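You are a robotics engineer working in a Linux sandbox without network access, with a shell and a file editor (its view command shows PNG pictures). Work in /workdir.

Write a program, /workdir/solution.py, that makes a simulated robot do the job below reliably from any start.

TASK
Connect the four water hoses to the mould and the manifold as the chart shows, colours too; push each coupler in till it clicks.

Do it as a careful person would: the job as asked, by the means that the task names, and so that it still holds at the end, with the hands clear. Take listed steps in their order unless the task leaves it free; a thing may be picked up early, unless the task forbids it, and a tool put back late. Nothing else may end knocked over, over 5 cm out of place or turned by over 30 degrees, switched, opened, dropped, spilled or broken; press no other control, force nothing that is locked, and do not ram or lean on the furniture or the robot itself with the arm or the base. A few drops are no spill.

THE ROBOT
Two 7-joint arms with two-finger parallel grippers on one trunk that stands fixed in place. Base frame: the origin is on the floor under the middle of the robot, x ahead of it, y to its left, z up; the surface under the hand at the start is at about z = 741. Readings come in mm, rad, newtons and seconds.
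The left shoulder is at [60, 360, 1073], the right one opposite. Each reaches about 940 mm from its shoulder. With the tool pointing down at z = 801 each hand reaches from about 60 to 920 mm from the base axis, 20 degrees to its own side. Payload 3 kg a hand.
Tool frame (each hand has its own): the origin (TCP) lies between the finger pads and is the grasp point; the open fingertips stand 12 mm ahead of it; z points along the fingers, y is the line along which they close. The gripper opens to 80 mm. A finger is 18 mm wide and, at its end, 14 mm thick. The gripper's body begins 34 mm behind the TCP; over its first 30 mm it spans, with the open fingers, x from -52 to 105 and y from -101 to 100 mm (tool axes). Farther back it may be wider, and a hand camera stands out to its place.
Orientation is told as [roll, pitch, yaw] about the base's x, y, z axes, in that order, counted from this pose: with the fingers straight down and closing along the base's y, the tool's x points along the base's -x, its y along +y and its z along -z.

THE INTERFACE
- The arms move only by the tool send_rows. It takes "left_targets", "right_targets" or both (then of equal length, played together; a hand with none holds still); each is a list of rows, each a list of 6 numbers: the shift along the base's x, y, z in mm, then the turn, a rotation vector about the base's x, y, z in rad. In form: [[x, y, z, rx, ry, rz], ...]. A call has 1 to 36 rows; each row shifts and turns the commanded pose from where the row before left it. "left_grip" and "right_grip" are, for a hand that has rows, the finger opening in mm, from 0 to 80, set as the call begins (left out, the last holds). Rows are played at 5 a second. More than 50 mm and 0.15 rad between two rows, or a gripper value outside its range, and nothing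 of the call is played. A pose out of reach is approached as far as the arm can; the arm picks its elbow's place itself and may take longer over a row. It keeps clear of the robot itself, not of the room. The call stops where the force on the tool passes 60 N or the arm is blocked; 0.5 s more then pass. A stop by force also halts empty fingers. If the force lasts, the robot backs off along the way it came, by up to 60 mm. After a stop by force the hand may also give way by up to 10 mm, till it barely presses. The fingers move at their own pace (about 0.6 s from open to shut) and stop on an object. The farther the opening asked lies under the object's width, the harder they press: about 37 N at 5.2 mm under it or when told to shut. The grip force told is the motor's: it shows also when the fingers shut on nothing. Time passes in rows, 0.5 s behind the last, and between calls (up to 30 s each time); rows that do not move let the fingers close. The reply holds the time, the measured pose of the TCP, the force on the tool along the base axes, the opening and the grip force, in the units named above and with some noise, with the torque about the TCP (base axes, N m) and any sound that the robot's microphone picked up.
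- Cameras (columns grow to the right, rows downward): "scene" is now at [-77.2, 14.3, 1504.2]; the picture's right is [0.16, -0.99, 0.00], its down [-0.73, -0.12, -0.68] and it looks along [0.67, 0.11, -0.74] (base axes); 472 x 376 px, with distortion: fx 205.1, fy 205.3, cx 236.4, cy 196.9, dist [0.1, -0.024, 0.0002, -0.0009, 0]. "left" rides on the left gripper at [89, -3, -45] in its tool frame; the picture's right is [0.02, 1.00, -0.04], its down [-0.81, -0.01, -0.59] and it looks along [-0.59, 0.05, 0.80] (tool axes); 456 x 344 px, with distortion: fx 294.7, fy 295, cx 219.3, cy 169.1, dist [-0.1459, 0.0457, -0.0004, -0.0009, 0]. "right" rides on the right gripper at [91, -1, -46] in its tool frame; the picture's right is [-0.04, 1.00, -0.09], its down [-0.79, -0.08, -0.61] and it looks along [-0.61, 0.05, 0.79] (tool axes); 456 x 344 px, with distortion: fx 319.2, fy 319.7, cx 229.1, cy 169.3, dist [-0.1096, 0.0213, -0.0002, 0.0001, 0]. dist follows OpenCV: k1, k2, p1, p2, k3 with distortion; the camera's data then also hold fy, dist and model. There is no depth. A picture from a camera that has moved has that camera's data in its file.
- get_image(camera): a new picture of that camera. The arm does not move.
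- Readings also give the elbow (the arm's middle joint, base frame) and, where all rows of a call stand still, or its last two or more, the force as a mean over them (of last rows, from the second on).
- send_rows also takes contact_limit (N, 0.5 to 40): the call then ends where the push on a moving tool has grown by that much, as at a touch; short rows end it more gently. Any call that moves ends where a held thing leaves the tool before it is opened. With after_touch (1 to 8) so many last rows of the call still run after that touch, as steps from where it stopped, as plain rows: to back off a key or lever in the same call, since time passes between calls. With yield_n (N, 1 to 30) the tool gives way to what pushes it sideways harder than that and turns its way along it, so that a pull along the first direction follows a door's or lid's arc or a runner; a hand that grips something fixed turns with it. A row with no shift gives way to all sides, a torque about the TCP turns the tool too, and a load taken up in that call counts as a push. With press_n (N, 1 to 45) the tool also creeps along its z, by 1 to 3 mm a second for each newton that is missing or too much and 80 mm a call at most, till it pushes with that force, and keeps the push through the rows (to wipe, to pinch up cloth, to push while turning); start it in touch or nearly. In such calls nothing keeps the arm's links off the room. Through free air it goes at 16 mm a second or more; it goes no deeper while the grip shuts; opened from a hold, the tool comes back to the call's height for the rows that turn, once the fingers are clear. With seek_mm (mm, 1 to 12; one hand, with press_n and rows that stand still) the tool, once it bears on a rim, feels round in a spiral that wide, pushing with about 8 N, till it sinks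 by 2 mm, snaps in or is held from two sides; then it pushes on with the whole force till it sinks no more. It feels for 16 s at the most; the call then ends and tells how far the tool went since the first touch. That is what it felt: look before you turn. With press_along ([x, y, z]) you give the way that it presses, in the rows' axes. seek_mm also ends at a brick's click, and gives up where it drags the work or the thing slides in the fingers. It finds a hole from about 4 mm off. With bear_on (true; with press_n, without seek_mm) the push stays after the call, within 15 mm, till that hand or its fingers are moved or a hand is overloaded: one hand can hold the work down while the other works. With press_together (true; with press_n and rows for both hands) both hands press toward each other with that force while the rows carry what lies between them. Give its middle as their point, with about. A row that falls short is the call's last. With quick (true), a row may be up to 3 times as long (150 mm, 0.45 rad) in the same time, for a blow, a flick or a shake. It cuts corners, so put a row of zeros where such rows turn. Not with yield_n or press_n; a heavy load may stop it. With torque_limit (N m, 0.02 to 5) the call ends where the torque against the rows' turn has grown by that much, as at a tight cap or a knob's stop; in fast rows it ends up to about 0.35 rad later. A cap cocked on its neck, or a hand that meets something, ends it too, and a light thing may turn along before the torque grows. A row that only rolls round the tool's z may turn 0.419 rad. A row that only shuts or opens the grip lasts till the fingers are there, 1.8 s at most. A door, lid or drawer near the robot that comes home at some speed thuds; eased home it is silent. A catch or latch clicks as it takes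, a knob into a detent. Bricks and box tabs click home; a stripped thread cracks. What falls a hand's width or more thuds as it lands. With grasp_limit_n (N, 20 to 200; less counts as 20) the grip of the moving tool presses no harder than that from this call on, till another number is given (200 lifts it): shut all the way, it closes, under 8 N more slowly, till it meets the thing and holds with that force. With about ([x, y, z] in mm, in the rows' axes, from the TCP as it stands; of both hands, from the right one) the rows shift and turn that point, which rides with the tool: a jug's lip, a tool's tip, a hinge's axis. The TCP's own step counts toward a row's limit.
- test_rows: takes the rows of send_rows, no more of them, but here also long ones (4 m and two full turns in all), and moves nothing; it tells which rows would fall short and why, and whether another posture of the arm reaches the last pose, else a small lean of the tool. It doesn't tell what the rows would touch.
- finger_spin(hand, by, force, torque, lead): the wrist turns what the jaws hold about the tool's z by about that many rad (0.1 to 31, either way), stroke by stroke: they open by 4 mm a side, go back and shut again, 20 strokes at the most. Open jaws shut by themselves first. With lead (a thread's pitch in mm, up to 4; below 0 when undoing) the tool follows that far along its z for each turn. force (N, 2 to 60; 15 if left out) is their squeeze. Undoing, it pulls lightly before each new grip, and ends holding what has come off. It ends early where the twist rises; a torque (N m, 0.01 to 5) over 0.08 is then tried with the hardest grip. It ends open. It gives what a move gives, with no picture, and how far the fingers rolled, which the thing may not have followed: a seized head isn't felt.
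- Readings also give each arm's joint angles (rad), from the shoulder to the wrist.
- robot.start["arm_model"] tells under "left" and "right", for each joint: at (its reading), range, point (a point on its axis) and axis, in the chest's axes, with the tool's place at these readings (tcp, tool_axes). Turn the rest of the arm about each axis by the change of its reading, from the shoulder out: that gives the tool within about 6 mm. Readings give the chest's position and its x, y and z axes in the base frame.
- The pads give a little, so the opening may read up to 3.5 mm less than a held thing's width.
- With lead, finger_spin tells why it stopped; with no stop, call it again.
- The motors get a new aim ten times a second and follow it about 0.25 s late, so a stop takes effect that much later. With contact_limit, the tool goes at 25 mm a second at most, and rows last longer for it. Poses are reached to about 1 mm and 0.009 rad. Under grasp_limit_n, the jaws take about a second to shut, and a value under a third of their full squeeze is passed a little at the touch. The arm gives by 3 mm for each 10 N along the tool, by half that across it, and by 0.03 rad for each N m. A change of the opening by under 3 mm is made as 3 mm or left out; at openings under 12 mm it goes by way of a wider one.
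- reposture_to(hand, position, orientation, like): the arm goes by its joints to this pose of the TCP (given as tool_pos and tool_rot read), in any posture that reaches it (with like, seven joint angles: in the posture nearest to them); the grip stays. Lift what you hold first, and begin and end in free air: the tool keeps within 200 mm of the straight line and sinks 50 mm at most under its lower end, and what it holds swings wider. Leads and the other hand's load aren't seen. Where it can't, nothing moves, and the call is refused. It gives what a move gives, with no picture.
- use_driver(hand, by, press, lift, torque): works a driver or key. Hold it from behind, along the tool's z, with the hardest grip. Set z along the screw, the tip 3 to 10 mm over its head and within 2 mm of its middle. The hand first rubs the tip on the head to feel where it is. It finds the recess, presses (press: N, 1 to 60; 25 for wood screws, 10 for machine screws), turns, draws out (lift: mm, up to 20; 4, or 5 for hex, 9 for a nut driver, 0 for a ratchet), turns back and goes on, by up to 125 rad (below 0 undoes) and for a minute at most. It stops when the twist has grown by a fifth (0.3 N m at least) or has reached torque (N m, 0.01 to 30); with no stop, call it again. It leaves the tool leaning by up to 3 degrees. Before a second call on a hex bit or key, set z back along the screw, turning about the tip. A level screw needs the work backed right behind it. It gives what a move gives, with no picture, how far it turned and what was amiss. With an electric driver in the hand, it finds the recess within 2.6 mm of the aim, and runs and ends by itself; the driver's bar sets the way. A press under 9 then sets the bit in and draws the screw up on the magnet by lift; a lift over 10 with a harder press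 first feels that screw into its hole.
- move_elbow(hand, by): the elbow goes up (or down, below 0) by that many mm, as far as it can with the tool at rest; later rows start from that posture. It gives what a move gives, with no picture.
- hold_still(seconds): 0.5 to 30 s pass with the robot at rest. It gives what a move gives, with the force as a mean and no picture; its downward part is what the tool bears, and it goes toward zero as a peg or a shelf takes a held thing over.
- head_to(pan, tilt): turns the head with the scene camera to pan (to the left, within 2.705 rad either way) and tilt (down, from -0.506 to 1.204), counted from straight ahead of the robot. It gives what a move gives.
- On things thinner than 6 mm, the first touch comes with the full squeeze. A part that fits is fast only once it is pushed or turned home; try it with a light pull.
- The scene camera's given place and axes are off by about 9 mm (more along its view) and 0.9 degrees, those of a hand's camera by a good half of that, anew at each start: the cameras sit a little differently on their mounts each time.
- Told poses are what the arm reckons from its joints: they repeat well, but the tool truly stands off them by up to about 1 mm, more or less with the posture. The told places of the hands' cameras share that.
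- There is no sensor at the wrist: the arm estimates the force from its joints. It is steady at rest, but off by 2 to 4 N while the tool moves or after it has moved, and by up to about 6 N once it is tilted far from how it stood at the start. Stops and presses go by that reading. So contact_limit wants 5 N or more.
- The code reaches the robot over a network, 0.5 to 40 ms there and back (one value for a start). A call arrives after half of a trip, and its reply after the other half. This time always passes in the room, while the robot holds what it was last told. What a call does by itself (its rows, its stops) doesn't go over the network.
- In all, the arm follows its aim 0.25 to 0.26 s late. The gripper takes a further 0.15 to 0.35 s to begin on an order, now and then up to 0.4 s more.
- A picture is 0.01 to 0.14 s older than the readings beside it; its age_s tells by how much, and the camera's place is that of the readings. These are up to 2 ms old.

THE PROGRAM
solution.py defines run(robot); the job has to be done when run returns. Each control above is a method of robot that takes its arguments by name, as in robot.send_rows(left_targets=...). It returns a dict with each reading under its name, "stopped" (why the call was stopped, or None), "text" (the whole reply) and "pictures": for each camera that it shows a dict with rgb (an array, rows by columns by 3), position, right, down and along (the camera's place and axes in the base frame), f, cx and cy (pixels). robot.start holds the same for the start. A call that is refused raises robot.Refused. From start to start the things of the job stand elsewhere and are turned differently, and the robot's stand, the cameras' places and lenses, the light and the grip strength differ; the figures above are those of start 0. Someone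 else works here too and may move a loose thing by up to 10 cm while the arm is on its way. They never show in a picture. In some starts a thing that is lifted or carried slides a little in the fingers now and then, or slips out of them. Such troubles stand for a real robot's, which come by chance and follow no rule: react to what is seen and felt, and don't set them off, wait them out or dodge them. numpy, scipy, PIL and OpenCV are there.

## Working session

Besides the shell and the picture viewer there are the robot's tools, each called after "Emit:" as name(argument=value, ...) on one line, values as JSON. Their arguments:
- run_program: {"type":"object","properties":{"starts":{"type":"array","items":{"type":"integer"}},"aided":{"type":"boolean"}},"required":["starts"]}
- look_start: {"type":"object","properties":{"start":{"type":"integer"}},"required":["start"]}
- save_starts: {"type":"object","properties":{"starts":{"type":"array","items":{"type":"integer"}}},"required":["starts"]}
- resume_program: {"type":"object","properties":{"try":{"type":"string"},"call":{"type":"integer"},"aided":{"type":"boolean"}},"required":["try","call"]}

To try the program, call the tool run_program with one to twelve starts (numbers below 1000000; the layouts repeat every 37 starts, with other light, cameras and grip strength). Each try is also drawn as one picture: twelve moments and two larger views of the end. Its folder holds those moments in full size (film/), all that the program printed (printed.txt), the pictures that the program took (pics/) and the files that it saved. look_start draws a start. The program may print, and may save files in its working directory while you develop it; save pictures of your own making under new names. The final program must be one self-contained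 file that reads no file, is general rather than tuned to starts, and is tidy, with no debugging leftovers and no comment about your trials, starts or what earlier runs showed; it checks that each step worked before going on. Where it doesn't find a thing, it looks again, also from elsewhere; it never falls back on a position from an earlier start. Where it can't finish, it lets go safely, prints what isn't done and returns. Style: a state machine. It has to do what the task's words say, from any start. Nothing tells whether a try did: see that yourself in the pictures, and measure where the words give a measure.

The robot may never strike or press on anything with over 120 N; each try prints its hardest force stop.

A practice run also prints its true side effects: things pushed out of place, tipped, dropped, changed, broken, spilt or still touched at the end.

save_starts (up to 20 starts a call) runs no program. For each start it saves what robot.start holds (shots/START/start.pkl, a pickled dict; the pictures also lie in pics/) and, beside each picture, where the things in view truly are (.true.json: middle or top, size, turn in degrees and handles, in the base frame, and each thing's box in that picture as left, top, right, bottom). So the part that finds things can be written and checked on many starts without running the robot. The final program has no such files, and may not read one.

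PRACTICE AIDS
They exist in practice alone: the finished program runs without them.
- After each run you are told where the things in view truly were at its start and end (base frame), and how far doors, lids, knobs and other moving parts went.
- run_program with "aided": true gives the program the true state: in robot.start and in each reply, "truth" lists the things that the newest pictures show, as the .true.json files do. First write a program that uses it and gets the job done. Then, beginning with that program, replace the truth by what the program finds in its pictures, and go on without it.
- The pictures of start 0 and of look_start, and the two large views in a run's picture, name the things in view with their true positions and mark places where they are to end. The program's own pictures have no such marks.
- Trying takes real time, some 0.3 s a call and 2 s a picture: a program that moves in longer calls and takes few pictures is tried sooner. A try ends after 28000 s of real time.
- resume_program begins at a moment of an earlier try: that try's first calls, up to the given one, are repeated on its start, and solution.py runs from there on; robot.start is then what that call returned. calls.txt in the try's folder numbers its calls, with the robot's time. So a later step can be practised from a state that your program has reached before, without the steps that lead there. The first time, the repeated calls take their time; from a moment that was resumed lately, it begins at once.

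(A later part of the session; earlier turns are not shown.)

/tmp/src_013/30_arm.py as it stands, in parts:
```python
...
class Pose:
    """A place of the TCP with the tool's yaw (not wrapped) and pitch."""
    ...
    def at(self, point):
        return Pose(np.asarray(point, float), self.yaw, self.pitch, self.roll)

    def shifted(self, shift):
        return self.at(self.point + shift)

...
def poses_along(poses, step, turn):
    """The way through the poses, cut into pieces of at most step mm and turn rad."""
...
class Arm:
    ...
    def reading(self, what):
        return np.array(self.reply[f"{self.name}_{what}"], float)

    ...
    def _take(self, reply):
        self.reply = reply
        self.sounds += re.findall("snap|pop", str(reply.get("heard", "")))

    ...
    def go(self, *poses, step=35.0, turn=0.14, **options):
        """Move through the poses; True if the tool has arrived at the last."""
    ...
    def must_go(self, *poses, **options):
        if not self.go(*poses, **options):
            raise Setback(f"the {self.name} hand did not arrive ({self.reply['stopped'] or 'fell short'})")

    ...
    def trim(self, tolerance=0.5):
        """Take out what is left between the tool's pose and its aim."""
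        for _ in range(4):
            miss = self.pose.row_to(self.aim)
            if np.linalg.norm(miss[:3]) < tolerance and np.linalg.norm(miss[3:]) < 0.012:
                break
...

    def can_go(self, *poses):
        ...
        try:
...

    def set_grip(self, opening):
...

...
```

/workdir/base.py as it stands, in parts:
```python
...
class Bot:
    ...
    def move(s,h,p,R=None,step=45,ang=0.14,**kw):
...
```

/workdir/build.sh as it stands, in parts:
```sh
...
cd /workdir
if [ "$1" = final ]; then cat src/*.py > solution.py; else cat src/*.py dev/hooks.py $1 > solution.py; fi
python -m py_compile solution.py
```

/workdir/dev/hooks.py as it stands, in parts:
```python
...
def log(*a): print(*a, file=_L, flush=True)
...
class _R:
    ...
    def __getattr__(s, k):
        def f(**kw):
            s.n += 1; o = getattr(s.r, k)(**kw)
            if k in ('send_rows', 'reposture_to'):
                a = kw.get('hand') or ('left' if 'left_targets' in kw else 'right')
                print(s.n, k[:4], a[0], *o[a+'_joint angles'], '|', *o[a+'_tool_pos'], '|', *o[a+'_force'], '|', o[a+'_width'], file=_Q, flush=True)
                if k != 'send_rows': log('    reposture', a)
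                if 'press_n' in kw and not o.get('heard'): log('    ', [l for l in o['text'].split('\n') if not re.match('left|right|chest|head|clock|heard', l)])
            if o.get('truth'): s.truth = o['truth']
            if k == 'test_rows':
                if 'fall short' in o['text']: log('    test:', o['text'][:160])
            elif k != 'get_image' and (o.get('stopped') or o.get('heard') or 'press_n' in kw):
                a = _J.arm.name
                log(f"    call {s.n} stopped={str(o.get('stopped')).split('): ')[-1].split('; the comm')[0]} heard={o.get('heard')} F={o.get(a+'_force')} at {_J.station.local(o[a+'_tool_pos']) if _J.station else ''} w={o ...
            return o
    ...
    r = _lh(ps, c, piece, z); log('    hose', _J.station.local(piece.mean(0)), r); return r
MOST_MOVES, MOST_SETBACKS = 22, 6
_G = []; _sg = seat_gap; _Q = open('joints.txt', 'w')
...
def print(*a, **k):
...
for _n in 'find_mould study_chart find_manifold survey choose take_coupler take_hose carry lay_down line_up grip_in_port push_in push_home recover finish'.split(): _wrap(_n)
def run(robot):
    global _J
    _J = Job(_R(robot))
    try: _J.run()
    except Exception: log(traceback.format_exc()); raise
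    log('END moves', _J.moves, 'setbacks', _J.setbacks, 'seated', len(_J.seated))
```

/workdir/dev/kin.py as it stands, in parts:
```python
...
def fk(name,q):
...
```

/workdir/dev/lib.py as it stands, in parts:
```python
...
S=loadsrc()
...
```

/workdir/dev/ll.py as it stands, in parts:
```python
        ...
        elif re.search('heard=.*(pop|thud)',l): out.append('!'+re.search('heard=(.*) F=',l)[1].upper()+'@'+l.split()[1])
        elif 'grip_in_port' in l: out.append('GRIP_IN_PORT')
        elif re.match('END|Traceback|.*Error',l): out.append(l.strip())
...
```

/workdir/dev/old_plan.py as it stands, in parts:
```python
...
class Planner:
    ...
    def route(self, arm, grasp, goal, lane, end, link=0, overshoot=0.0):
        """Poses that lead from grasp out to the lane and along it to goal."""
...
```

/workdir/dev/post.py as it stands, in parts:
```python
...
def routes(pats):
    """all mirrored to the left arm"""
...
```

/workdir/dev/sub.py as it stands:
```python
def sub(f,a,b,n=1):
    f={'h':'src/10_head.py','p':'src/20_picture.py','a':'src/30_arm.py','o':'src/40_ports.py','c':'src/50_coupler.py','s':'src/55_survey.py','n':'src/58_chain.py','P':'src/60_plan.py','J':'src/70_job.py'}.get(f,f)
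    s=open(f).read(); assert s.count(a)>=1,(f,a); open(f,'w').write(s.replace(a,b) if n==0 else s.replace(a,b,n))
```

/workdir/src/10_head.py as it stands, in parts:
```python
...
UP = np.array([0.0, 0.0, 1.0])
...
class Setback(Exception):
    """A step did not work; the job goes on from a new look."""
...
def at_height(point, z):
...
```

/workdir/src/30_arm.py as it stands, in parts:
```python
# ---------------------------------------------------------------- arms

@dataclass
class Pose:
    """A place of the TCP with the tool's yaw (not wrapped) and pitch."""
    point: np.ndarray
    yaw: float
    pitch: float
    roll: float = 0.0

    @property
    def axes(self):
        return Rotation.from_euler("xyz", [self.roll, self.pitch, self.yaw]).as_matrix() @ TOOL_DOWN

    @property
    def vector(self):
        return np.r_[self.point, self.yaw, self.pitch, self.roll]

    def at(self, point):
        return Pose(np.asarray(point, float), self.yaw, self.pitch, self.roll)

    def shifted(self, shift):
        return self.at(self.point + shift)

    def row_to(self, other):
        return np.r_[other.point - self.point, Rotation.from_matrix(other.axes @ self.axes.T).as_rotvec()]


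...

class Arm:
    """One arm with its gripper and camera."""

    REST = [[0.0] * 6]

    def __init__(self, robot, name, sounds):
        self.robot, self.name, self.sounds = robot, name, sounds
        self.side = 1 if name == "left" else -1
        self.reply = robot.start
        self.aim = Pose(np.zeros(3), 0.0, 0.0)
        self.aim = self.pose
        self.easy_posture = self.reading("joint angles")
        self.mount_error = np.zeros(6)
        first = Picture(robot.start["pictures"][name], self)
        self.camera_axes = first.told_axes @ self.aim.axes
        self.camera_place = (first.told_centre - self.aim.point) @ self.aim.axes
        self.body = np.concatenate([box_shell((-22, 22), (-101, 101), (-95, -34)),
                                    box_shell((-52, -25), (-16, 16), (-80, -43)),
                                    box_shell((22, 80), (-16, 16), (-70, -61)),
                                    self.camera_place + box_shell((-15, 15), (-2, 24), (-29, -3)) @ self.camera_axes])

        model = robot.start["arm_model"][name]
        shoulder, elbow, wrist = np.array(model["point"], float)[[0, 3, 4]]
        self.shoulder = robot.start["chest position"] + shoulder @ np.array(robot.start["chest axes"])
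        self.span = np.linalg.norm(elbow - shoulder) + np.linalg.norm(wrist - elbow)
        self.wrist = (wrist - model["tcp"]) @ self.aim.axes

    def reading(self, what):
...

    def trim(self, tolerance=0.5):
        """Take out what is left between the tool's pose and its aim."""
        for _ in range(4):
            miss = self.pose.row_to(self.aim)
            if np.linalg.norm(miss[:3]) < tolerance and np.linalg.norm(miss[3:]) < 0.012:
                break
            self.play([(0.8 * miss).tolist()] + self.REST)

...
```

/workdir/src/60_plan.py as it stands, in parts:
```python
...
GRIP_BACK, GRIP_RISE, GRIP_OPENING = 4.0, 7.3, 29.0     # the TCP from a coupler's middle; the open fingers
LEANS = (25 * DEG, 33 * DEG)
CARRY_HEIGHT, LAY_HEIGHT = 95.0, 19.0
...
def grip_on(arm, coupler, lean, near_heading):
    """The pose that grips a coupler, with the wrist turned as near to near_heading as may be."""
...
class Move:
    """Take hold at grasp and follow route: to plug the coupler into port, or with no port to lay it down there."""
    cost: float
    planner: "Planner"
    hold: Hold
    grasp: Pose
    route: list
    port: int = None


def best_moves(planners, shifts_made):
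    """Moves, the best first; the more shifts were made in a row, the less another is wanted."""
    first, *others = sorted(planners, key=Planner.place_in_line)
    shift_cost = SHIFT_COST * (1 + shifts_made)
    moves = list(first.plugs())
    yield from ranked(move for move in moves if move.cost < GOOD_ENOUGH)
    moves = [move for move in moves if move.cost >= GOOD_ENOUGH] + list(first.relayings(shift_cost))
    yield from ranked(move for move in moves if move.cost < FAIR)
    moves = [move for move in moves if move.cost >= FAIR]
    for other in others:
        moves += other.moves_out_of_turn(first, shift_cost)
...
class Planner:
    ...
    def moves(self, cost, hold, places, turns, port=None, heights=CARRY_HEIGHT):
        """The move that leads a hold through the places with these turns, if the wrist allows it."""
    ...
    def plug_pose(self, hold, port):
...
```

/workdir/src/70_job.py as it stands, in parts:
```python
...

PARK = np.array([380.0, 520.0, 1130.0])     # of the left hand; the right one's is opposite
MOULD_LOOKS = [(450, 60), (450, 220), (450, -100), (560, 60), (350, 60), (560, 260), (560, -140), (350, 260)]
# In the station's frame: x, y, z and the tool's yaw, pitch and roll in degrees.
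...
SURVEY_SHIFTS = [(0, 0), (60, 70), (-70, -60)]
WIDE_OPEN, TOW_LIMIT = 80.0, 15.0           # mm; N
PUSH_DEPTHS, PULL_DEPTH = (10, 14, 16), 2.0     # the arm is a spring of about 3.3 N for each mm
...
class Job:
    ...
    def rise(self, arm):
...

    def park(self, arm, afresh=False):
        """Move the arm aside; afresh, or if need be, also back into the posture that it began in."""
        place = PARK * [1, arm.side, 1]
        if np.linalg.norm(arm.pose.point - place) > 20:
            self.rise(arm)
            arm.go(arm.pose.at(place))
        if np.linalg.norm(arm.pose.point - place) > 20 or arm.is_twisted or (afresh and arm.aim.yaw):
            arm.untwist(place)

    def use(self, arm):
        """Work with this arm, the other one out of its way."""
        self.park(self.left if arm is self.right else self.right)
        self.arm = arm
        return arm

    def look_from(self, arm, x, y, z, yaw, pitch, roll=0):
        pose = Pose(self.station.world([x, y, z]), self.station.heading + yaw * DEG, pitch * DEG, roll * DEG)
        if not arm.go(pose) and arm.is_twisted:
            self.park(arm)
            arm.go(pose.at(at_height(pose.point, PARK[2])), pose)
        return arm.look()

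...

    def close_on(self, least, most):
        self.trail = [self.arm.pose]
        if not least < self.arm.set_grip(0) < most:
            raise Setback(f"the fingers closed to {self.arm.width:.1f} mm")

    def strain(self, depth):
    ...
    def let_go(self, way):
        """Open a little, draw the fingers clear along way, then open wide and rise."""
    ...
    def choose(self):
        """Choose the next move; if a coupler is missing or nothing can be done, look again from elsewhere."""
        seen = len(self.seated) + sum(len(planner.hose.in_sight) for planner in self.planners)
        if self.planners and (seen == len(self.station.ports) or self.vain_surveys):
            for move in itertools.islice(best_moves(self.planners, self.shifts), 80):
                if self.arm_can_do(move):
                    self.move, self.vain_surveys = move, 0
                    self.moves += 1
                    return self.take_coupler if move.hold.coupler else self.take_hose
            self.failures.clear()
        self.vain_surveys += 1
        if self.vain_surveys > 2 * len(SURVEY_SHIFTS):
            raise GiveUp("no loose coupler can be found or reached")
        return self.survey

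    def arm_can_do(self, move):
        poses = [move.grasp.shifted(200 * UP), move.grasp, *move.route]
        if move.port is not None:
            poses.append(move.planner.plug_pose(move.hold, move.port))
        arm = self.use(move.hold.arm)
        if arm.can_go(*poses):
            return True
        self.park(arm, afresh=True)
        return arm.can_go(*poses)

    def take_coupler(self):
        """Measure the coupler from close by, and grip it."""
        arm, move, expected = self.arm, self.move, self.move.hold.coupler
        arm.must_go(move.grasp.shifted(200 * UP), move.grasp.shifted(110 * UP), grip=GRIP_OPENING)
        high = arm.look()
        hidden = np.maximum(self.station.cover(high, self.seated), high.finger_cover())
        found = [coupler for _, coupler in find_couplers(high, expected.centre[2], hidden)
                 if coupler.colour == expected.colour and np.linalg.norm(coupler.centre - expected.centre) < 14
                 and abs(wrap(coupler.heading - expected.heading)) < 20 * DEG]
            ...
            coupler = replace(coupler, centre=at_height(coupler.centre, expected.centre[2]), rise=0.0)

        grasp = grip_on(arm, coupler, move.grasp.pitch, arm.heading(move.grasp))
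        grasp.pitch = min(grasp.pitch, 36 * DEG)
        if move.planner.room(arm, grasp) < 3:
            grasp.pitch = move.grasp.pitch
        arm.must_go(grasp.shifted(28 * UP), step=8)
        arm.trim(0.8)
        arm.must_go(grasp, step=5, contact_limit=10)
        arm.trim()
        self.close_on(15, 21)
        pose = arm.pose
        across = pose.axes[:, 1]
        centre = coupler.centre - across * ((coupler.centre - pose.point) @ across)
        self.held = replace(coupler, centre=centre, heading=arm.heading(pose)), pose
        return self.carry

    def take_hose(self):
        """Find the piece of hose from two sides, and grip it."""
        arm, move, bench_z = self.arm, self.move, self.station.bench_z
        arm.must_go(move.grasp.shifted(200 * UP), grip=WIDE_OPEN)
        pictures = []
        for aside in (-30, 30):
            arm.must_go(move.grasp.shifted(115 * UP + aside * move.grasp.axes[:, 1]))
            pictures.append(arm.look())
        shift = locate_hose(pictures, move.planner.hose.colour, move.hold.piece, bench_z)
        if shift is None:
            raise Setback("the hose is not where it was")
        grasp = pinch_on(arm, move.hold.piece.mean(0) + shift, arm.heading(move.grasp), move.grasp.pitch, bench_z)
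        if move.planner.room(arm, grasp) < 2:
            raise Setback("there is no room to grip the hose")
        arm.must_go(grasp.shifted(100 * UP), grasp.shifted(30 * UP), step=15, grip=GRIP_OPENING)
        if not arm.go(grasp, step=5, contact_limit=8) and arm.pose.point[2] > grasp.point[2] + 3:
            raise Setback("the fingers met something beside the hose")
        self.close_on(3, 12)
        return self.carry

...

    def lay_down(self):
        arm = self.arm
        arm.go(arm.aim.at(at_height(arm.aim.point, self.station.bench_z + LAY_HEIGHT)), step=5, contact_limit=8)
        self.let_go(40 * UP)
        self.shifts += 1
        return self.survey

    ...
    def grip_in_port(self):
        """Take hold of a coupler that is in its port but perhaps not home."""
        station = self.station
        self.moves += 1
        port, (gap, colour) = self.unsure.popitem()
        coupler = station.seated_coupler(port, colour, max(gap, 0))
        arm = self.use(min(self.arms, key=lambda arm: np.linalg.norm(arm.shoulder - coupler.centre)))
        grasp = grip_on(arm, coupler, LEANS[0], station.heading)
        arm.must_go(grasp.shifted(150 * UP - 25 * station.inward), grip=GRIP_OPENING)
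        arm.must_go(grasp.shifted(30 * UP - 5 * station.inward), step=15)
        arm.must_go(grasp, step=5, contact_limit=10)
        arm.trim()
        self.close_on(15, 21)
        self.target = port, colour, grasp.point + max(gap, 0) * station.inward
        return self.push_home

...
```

View /workdir/runs/015_start4/film.png

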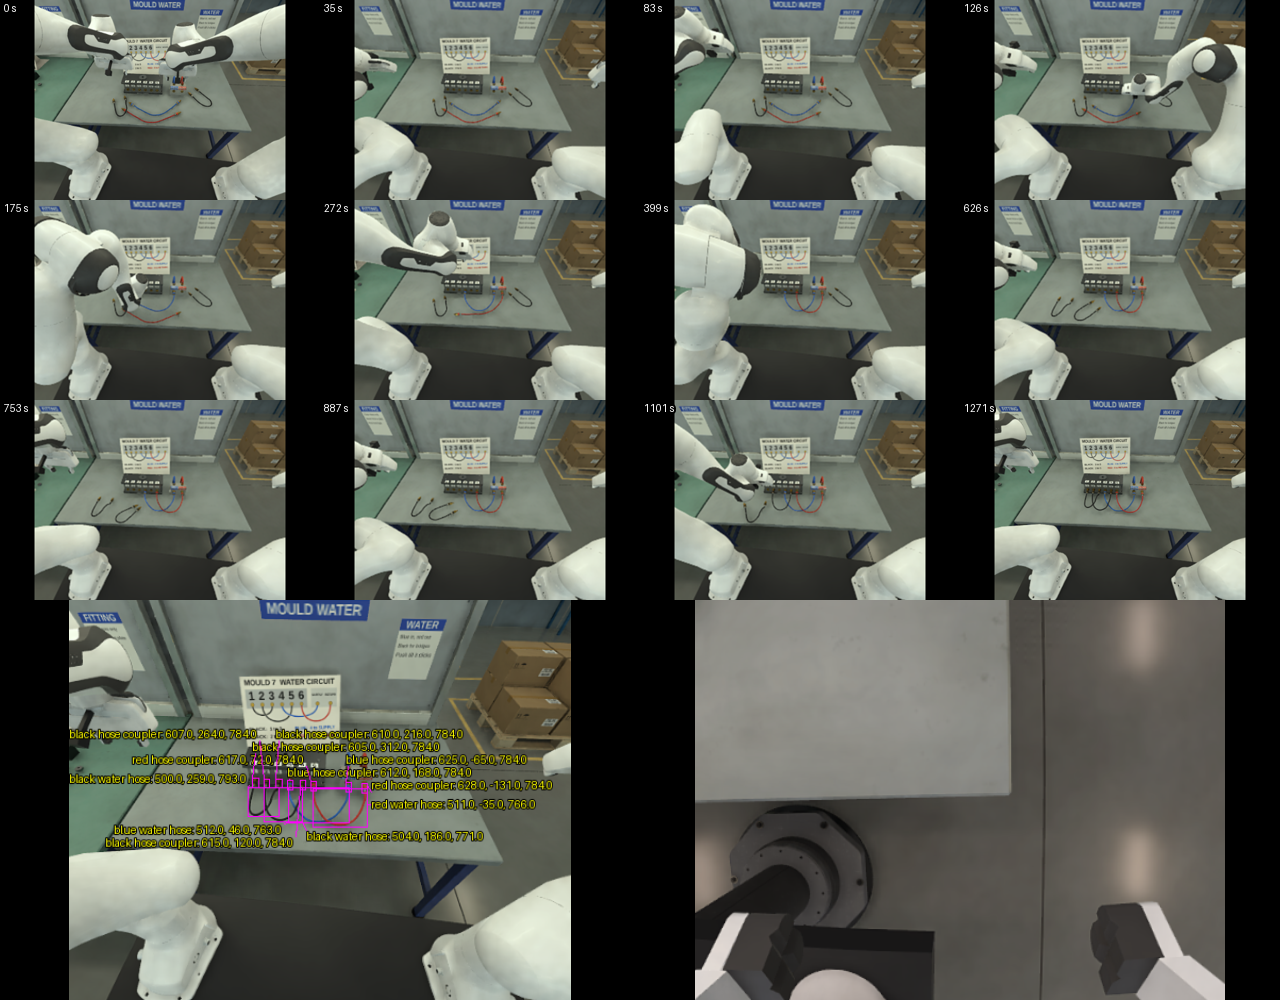

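```bash
cd /workdir && export OMP_NUM_THREADS=1 OPENBLAS_NUM_THREADS=1; python dev/post.py 470,540,1130 | head -7; python dev/mv.py 015_start0 0 4 6 7 14 015_start12 3 4 5 6 015_start7 1 2 10; grep -h -B2 -A1 "force on the tool changed" runs/015_start0/log.txt | cut -c1-170 | grep -v RAISED
```

```text
172
[-2.18  0.88  2.1   2.22 -0.73  1.49  0.2 ] [  -7.  579. 1306.] 984.0 [15, 20, 33, 47]
[-1.42 -0.56  0.86  2.26  0.43  1.29 -0.77] [ 104.  231. 1370.] 1063.0 [4, 7, 17, 31]
[-2.38  0.68  2.18  2.25 -0.55  1.36  0.05] [ -10.  520. 1349.] 1053.0 [2, 4, 9, 23]
[-0.61 -0.35  0.17  2.28  0.06  1.2  -0.47] [  43.  330. 1398.] 1074.0 [1, 2, 7, 19]
[-1.17 -0.44  0.66  2.27  0.28  1.24 -0.65] [  76.  270. 1386.] 1083.0 [1, 2, 7, 18]
[-0.32 -0.34 -0.08  2.28 -0.03  1.2  -0.39] [  31.  357. 1398.] 1080.0 [1, 2, 7, 17]
    hose [-129.  -211.2    5.7] [0.5 0.9 0.3]
333 take_hose t=587 cpu0 w 6.2
    call 347 stopped=the force on the tool changed by as much as was asked heard=None F=[9.2, -1.7, -3.8] at [-173.2 -217.9   94. ] w=6.2
347 recover t=607 cpu0 
--
600 choose t=1076 cpu1 left black node 0 anchor None port 2 cost 0.5 lean 25 route [-76 239]@90 [-130  243]@90 [-130  124]@45 [-130   24]@0
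    fit bla[-75.3 243.8   8.5] h90.1 r0.0 ro0 s1.000 -> bla[-76.2 245.7   8.7] h92.3 r0.8 ro0 s0.994 q0.90 [-76.  246.2   8.1] 92 90
    call 613 stopped=the force on the tool changed by as much as was asked heard=None F=[0.6, 0.5, -0.6] at [-76.7 242.1  16.5] w=29.0
613 recover t=1102 cpu0 
```

View /workdir/v/m.png

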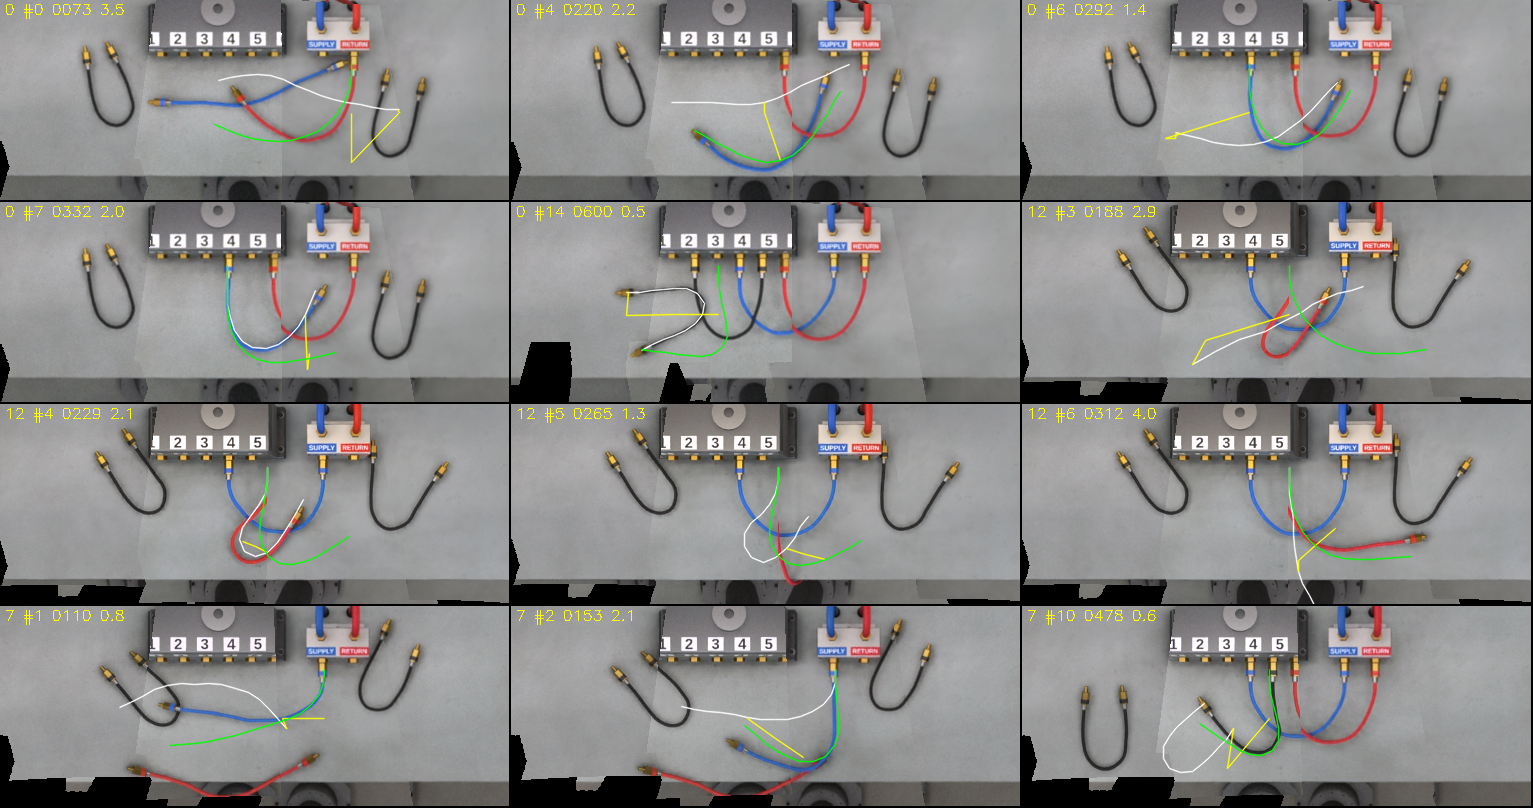

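```bash
cd /workdir && python - <<'E'
import sys; sys.path.insert(0,'dev')
from sub import sub
sub('a','''class Arm:
''','''class Linkage:
    """An arm's joints, to foresee how they will turn as the tool moves."""

    def __init__(self, start, name):
        model = {key: np.array(start["arm_model"][name][key], float)
                 for key in ("at", "range", "point", "axis", "tcp", "tool_axes")}
        chest, chest_axes = np.array(start["chest position"]), np.array(start["chest axes"])
        self.zero, self.ends = model["at"], model["range"].T
        self.points, self.axes = chest + model["point"] @ chest_axes, model["axis"] @ chest_axes
        self.tcp = chest + model["tcp"] @ chest_axes
        self.tool = Rotation.from_matrix((model["tool_axes"] @ chest_axes).T)

    def slack(self, joints):
        """How far the joints are from their ends."""
        return np.minimum(joints - self.ends[0], self.ends[1] - joints).min(-1)

    def step_toward(self, joints, pose):
        """For rows of joint angles, the least change that brings the tool to a pose nearby."""
        turn, shift, points, axes = Rotation.identity(len(joints)), 0.0, [], []
        for point, axis, angles in zip(self.points, self.axes, (joints - self.zero).T):
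            points.append(turn.apply(point) + shift)
            axes.append(turn.apply(axis))
            turn = turn * Rotation.from_rotvec(np.outer(angles, axis))
            shift = points[-1] - turn.apply(point)
        tcp = turn.apply(self.tcp) + shift
        rates = np.dstack([np.cross(axes, tcp - points) / 1000, axes]).transpose(1, 2, 0)
        miss = np.c_[(pose.point - tcp) / 1000, (Rotation.from_matrix(pose.axes) * (turn * self.tool).inv()).as_rotvec()]
        return (np.linalg.pinv(rates) @ miss[..., None])[..., 0]

    def ease(self, joints, poses):
        """For rows of joint angles to begin from, how well the way keeps off the joints' ends and off singularities."""
        ease = np.inf
        for pose in poses_along(poses, 12, 0.06):
            change = self.step_toward(joints, pose)
            joints = joints + change
            ease = np.minimum(ease, np.minimum(self.slack(joints), 0.6 - 2 * np.abs(change).max(1)))
            if ease.max() < 0:
                break
        return ease


class Arm:
''')
sub('a','''# ---------------------------------------------------------------- arms
''','''# ---------------------------------------------------------------- arms

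PARK = np.array([470.0, 540.0, 1130.0])     # of the left hand; the right one's is opposite
PARK_POSTURES = np.array([[-2.38, 0.68, 2.18, 2.25, -0.55, 1.36, 0.05],       # elbow out,
                          [-2.18, 0.88, 2.10, 2.22, -0.73, 1.49, 0.20],       # far out,
                          [-0.61, -0.35, 0.17, 2.28, 0.06, 1.20, -0.47],      # up
                          [-1.42, -0.56, 0.86, 2.26, 0.43, 1.29, -0.77]])     # and in

''')
sub('a','''        self.easy_posture = self.reading("joint angles")
''','''        self.park = Pose(PARK * [1, self.side, 1], 0.0, 0.0)
''')
sub('a','''        model = robot.start["arm_model"][name]
        shoulder, elbow, wrist = np.array(model["point"], float)[[0, 3, 4]]
        self.shoulder = robot.start["chest position"] + shoulder @ np.array(robot.start["chest axes"])
        self.span = np.linalg.norm(elbow - shoulder) + np.linalg.norm(wrist - elbow)
        self.wrist = (wrist - model["tcp"]) @ self.aim.axes
''','''        self.linkage = Linkage(robot.start, name)
        self.shoulder, elbow, wrist = self.linkage.points[[0, 3, 4]]
        self.span = np.linalg.norm(elbow - self.shoulder) + np.linalg.norm(wrist - elbow)
        self.wrist = (wrist - self.linkage.tcp) @ self.aim.axes
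''')
s=open('src/30_arm.py').read()
a=s.index("    @property\n    def is_twisted"); b=s.index("    def trim(")
s=s[:a]+'''    @property
    def is_cramped(self):
        return self.linkage.slack(self.reading("joint angles")) < 0.05

    def take_posture(self, joints):
        """Go to the park pose by the joints."""
        self._take(self.robot.reposture_to(hand=self.name, position=self.park.point.tolist(),
                                           orientation=[0.0, 0.0, 0.0], like=joints.tolist()))
        self.aim = self.park

'''+s[b:]
open('src/30_arm.py','w').write(s)
sub('J',"PARK = np.array([380.0, 520.0, 1130.0])     # of the left hand; the right one's is opposite\n","")
s=open('src/70_job.py').read()
a=s.index("    def park(self"); b=s.index("    def use(")
s=s[:a]+'''    def park(self, arm):
        if np.linalg.norm(arm.pose.point - arm.park.point) > 20:
            self.rise(arm)
            if not arm.go(arm.pose.at(arm.park.point)):
                arm.take_posture(PARK_POSTURES[0])

'''+s[b:]
a=s.index("    def arm_can_do("); b=s.index("    def take_coupler(")
s=s[:a]+s[b:]
open('src/70_job.py','w').write(s)
sub('J','''    def look_from(''','''    def get_ready(self, arm, poses, least_ease):
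        """Bring the arm into the posture from which it best gets through the poses; False if it can't."""
        ease = arm.linkage.ease(PARK_POSTURES, [arm.park, *poses])
        if ease.max() < least_ease:
            return False
        self.park(self.use(arm))
        arm.take_posture(PARK_POSTURES[np.minimum(ease, 0.3).argmax()])
        return arm.can_go(*poses)

    def look_from(''')
sub('J','''arm.is_twisted:
            self.park(arm)
''','''arm.is_cramped:
            self.park(arm)
            arm.take_posture(PARK_POSTURES[0])
''')
sub('J',"if self.arm_can_do(move):","if self.get_ready(move.hold.arm, move.poses, 0.05 if self.vain_surveys else 0.15):")
sub('J','''        arm = self.use(min(self.arms, key=lambda arm: np.linalg.norm(arm.shoulder - coupler.centre)))
        grasp = grip_on(arm, coupler, LEANS[0], station.heading)
        arm.must_go(grasp.shifted(150 * UP - 25 * station.inward), grip=GRIP_OPENING)
''','''        arm = min(self.arms, key=lambda arm: np.linalg.norm(arm.shoulder - coupler.centre))
        grasp = grip_on(arm, coupler, LEANS[0], station.heading)
        above = grasp.shifted(200 * UP - 40 * station.inward)
        if not self.get_ready(arm, [above, grasp], 0.0):
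            raise Setback("the port is out of reach")
        arm.must_go(above, grip=GRIP_OPENING)
''')
sub('J','''        arm.must_go(grasp, step=5, contact_limit=10)
        arm.trim()
        self.close_on(15, 21)''','''        self.grip_at(grasp, *COUPLER_WIDTHS)''',0)
sub('J','''        if not arm.go(grasp, step=5, contact_limit=8) and arm.pose.point[2] > grasp.point[2] + 3:
            raise Setback("the fingers met something beside the hose")
        self.close_on(3, 12)''','''        self.grip_at(grasp, *HOSE_WIDTHS)''')
sub('J','''    def close_on(self, least, most):
        self.trail = [self.arm.pose]
        if not least < self.arm.set_grip(0) < most:
            raise Setback(f"the fingers closed to {self.arm.width:.1f} mm")
''','''    def grip_at(self, grasp, least, most):
        """Go gently to the pose and close the fingers on something between these widths."""
        arm = self.arm
        if arm.go(grasp, step=5, contact_limit=9):
            arm.trim()
        elif np.linalg.norm(arm.pose.point - grasp.point) > 3:
            raise Setback("the fingers did not get down beside it")
        self.trail = [arm.pose]
        if not least < arm.set_grip(0) < most:
            raise Setback(f"the fingers closed to {arm.width:.1f} mm")
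''')
sub('J',"WIDE_OPEN, TOW_LIMIT","COUPLER_WIDTHS, HOSE_WIDTHS = (15, 21), (3, 12)     # what the closed fingers may read\nWIDE_OPEN, TOW_LIMIT")
sub('P','''    port: int = None


def best_moves''','''    port: int = None

    @property
    def poses(self):
        """The hand's whole way, from high over the grasp to where it lets go."""
        if self.port is None:
            end = self.route[-1].at(at_height(self.route[-1].point, self.planner.station.bench_z + LAY_HEIGHT))
        else:
            end = self.planner.plug_pose(self.hold, self.port)
        return [self.grasp.shifted(200 * UP), self.grasp, *self.route, end]


def best_moves''')
sub('J',"arm.go(arm.aim.at(at_height(arm.aim.point, self.station.bench_z + LAY_HEIGHT)), step=5, contact_limit=8)\n        self.let_go(40 * UP)\n        self.shifts","self.arm.go(self.move.poses[-1], step=5, contact_limit=8)\n        self.let_go(40 * UP)\n        self.shifts")
sub('J',"    def lay_down(self):\n        arm = self.arm\n","    def lay_down(self):\n")
sub('dev/hooks.py',"if k != 'send_rows': log('    reposture', a)","if k != 'send_rows' and np.abs(np.subtract(o[a+'_joint angles'], kw['like'])).max() > 0.1: log('    reposture', a, kw['like'], o[a+'_joint angles'])")
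sub('dev/hooks.py',"def run(robot):","""_ea = Linkage.ease
def ease(s, j, p):
    e = _ea(s, j, p); log('    ease', *[f'{x:.2f}' for x in e]); return e
Linkage.ease = ease
def run(robot):""")
sub('dev/hooks.py',"MOST_MOVES, MOST_SETBACKS = 22, 6","MOST_MOVES, MOST_SETBACKS = 32, 12")
sub('dev/ll.py',"        elif 'grip_in_port' in l","        elif 'reposture' in l or 'test:' in l: out.append(l.split()[0].upper())\n        elif 'grip_in_port' in l")
E
./build.sh && python - <<'E'
import sys; sys.path.insert(0,'/workdir/dev')
from post import *
import offline,time
R=list(routes(['015_start4']))
for n,h,w in R[:8]:
    t=time.time(); a,b=offline.ARMS
    e=a.linkage.ease(S.PARK_POSTURES,[a.park]+w); e2=b.linkage.ease(S.PARK_POSTURES,[b.park]+[S.Pose(p.point*[1,-1,1],-p.yaw,p.pitch) for p in w]); print(n,h,e,e2,round(time.time()-t,2))
E
```

```text
015_start4#0r 37 [-0.31  0.52  0.52  0.07] [-0.54  0.52  0.52  0.07] 0.08
015_start4#1l 60 [-0.17  0.5   0.44  0.13] [-0.16  0.5   0.44  0.13] 0.08
015_start4#2r 60 [-0.28  0.48  0.5   0.05] [-0.28  0.48  0.5   0.05] 0.08
015_start4#3l 98 [-0.07  0.44  0.48  0.17] [-0.07  0.44  0.48  0.17] 0.08
015_start4#4l 299 [-2.09 -0.54 -5.49  0.21] [-1.98 -0.54 -5.92  0.21] 0.1
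015_start4#5r 45 [0.42 0.35 0.48 0.3 ] [0.42 0.35 0.48 0.3 ] 0.13
015_start4#6l -37 [ 0.13  0.1  -1.23 -2.42] [ 0.13  0.1  -1.23 -2.42] 0.1
015_start4#7l -37 [ 0.28  0.2  -1.24 -2.06] [ 0.28  0.2  -1.24 -2.06] 0.1
```

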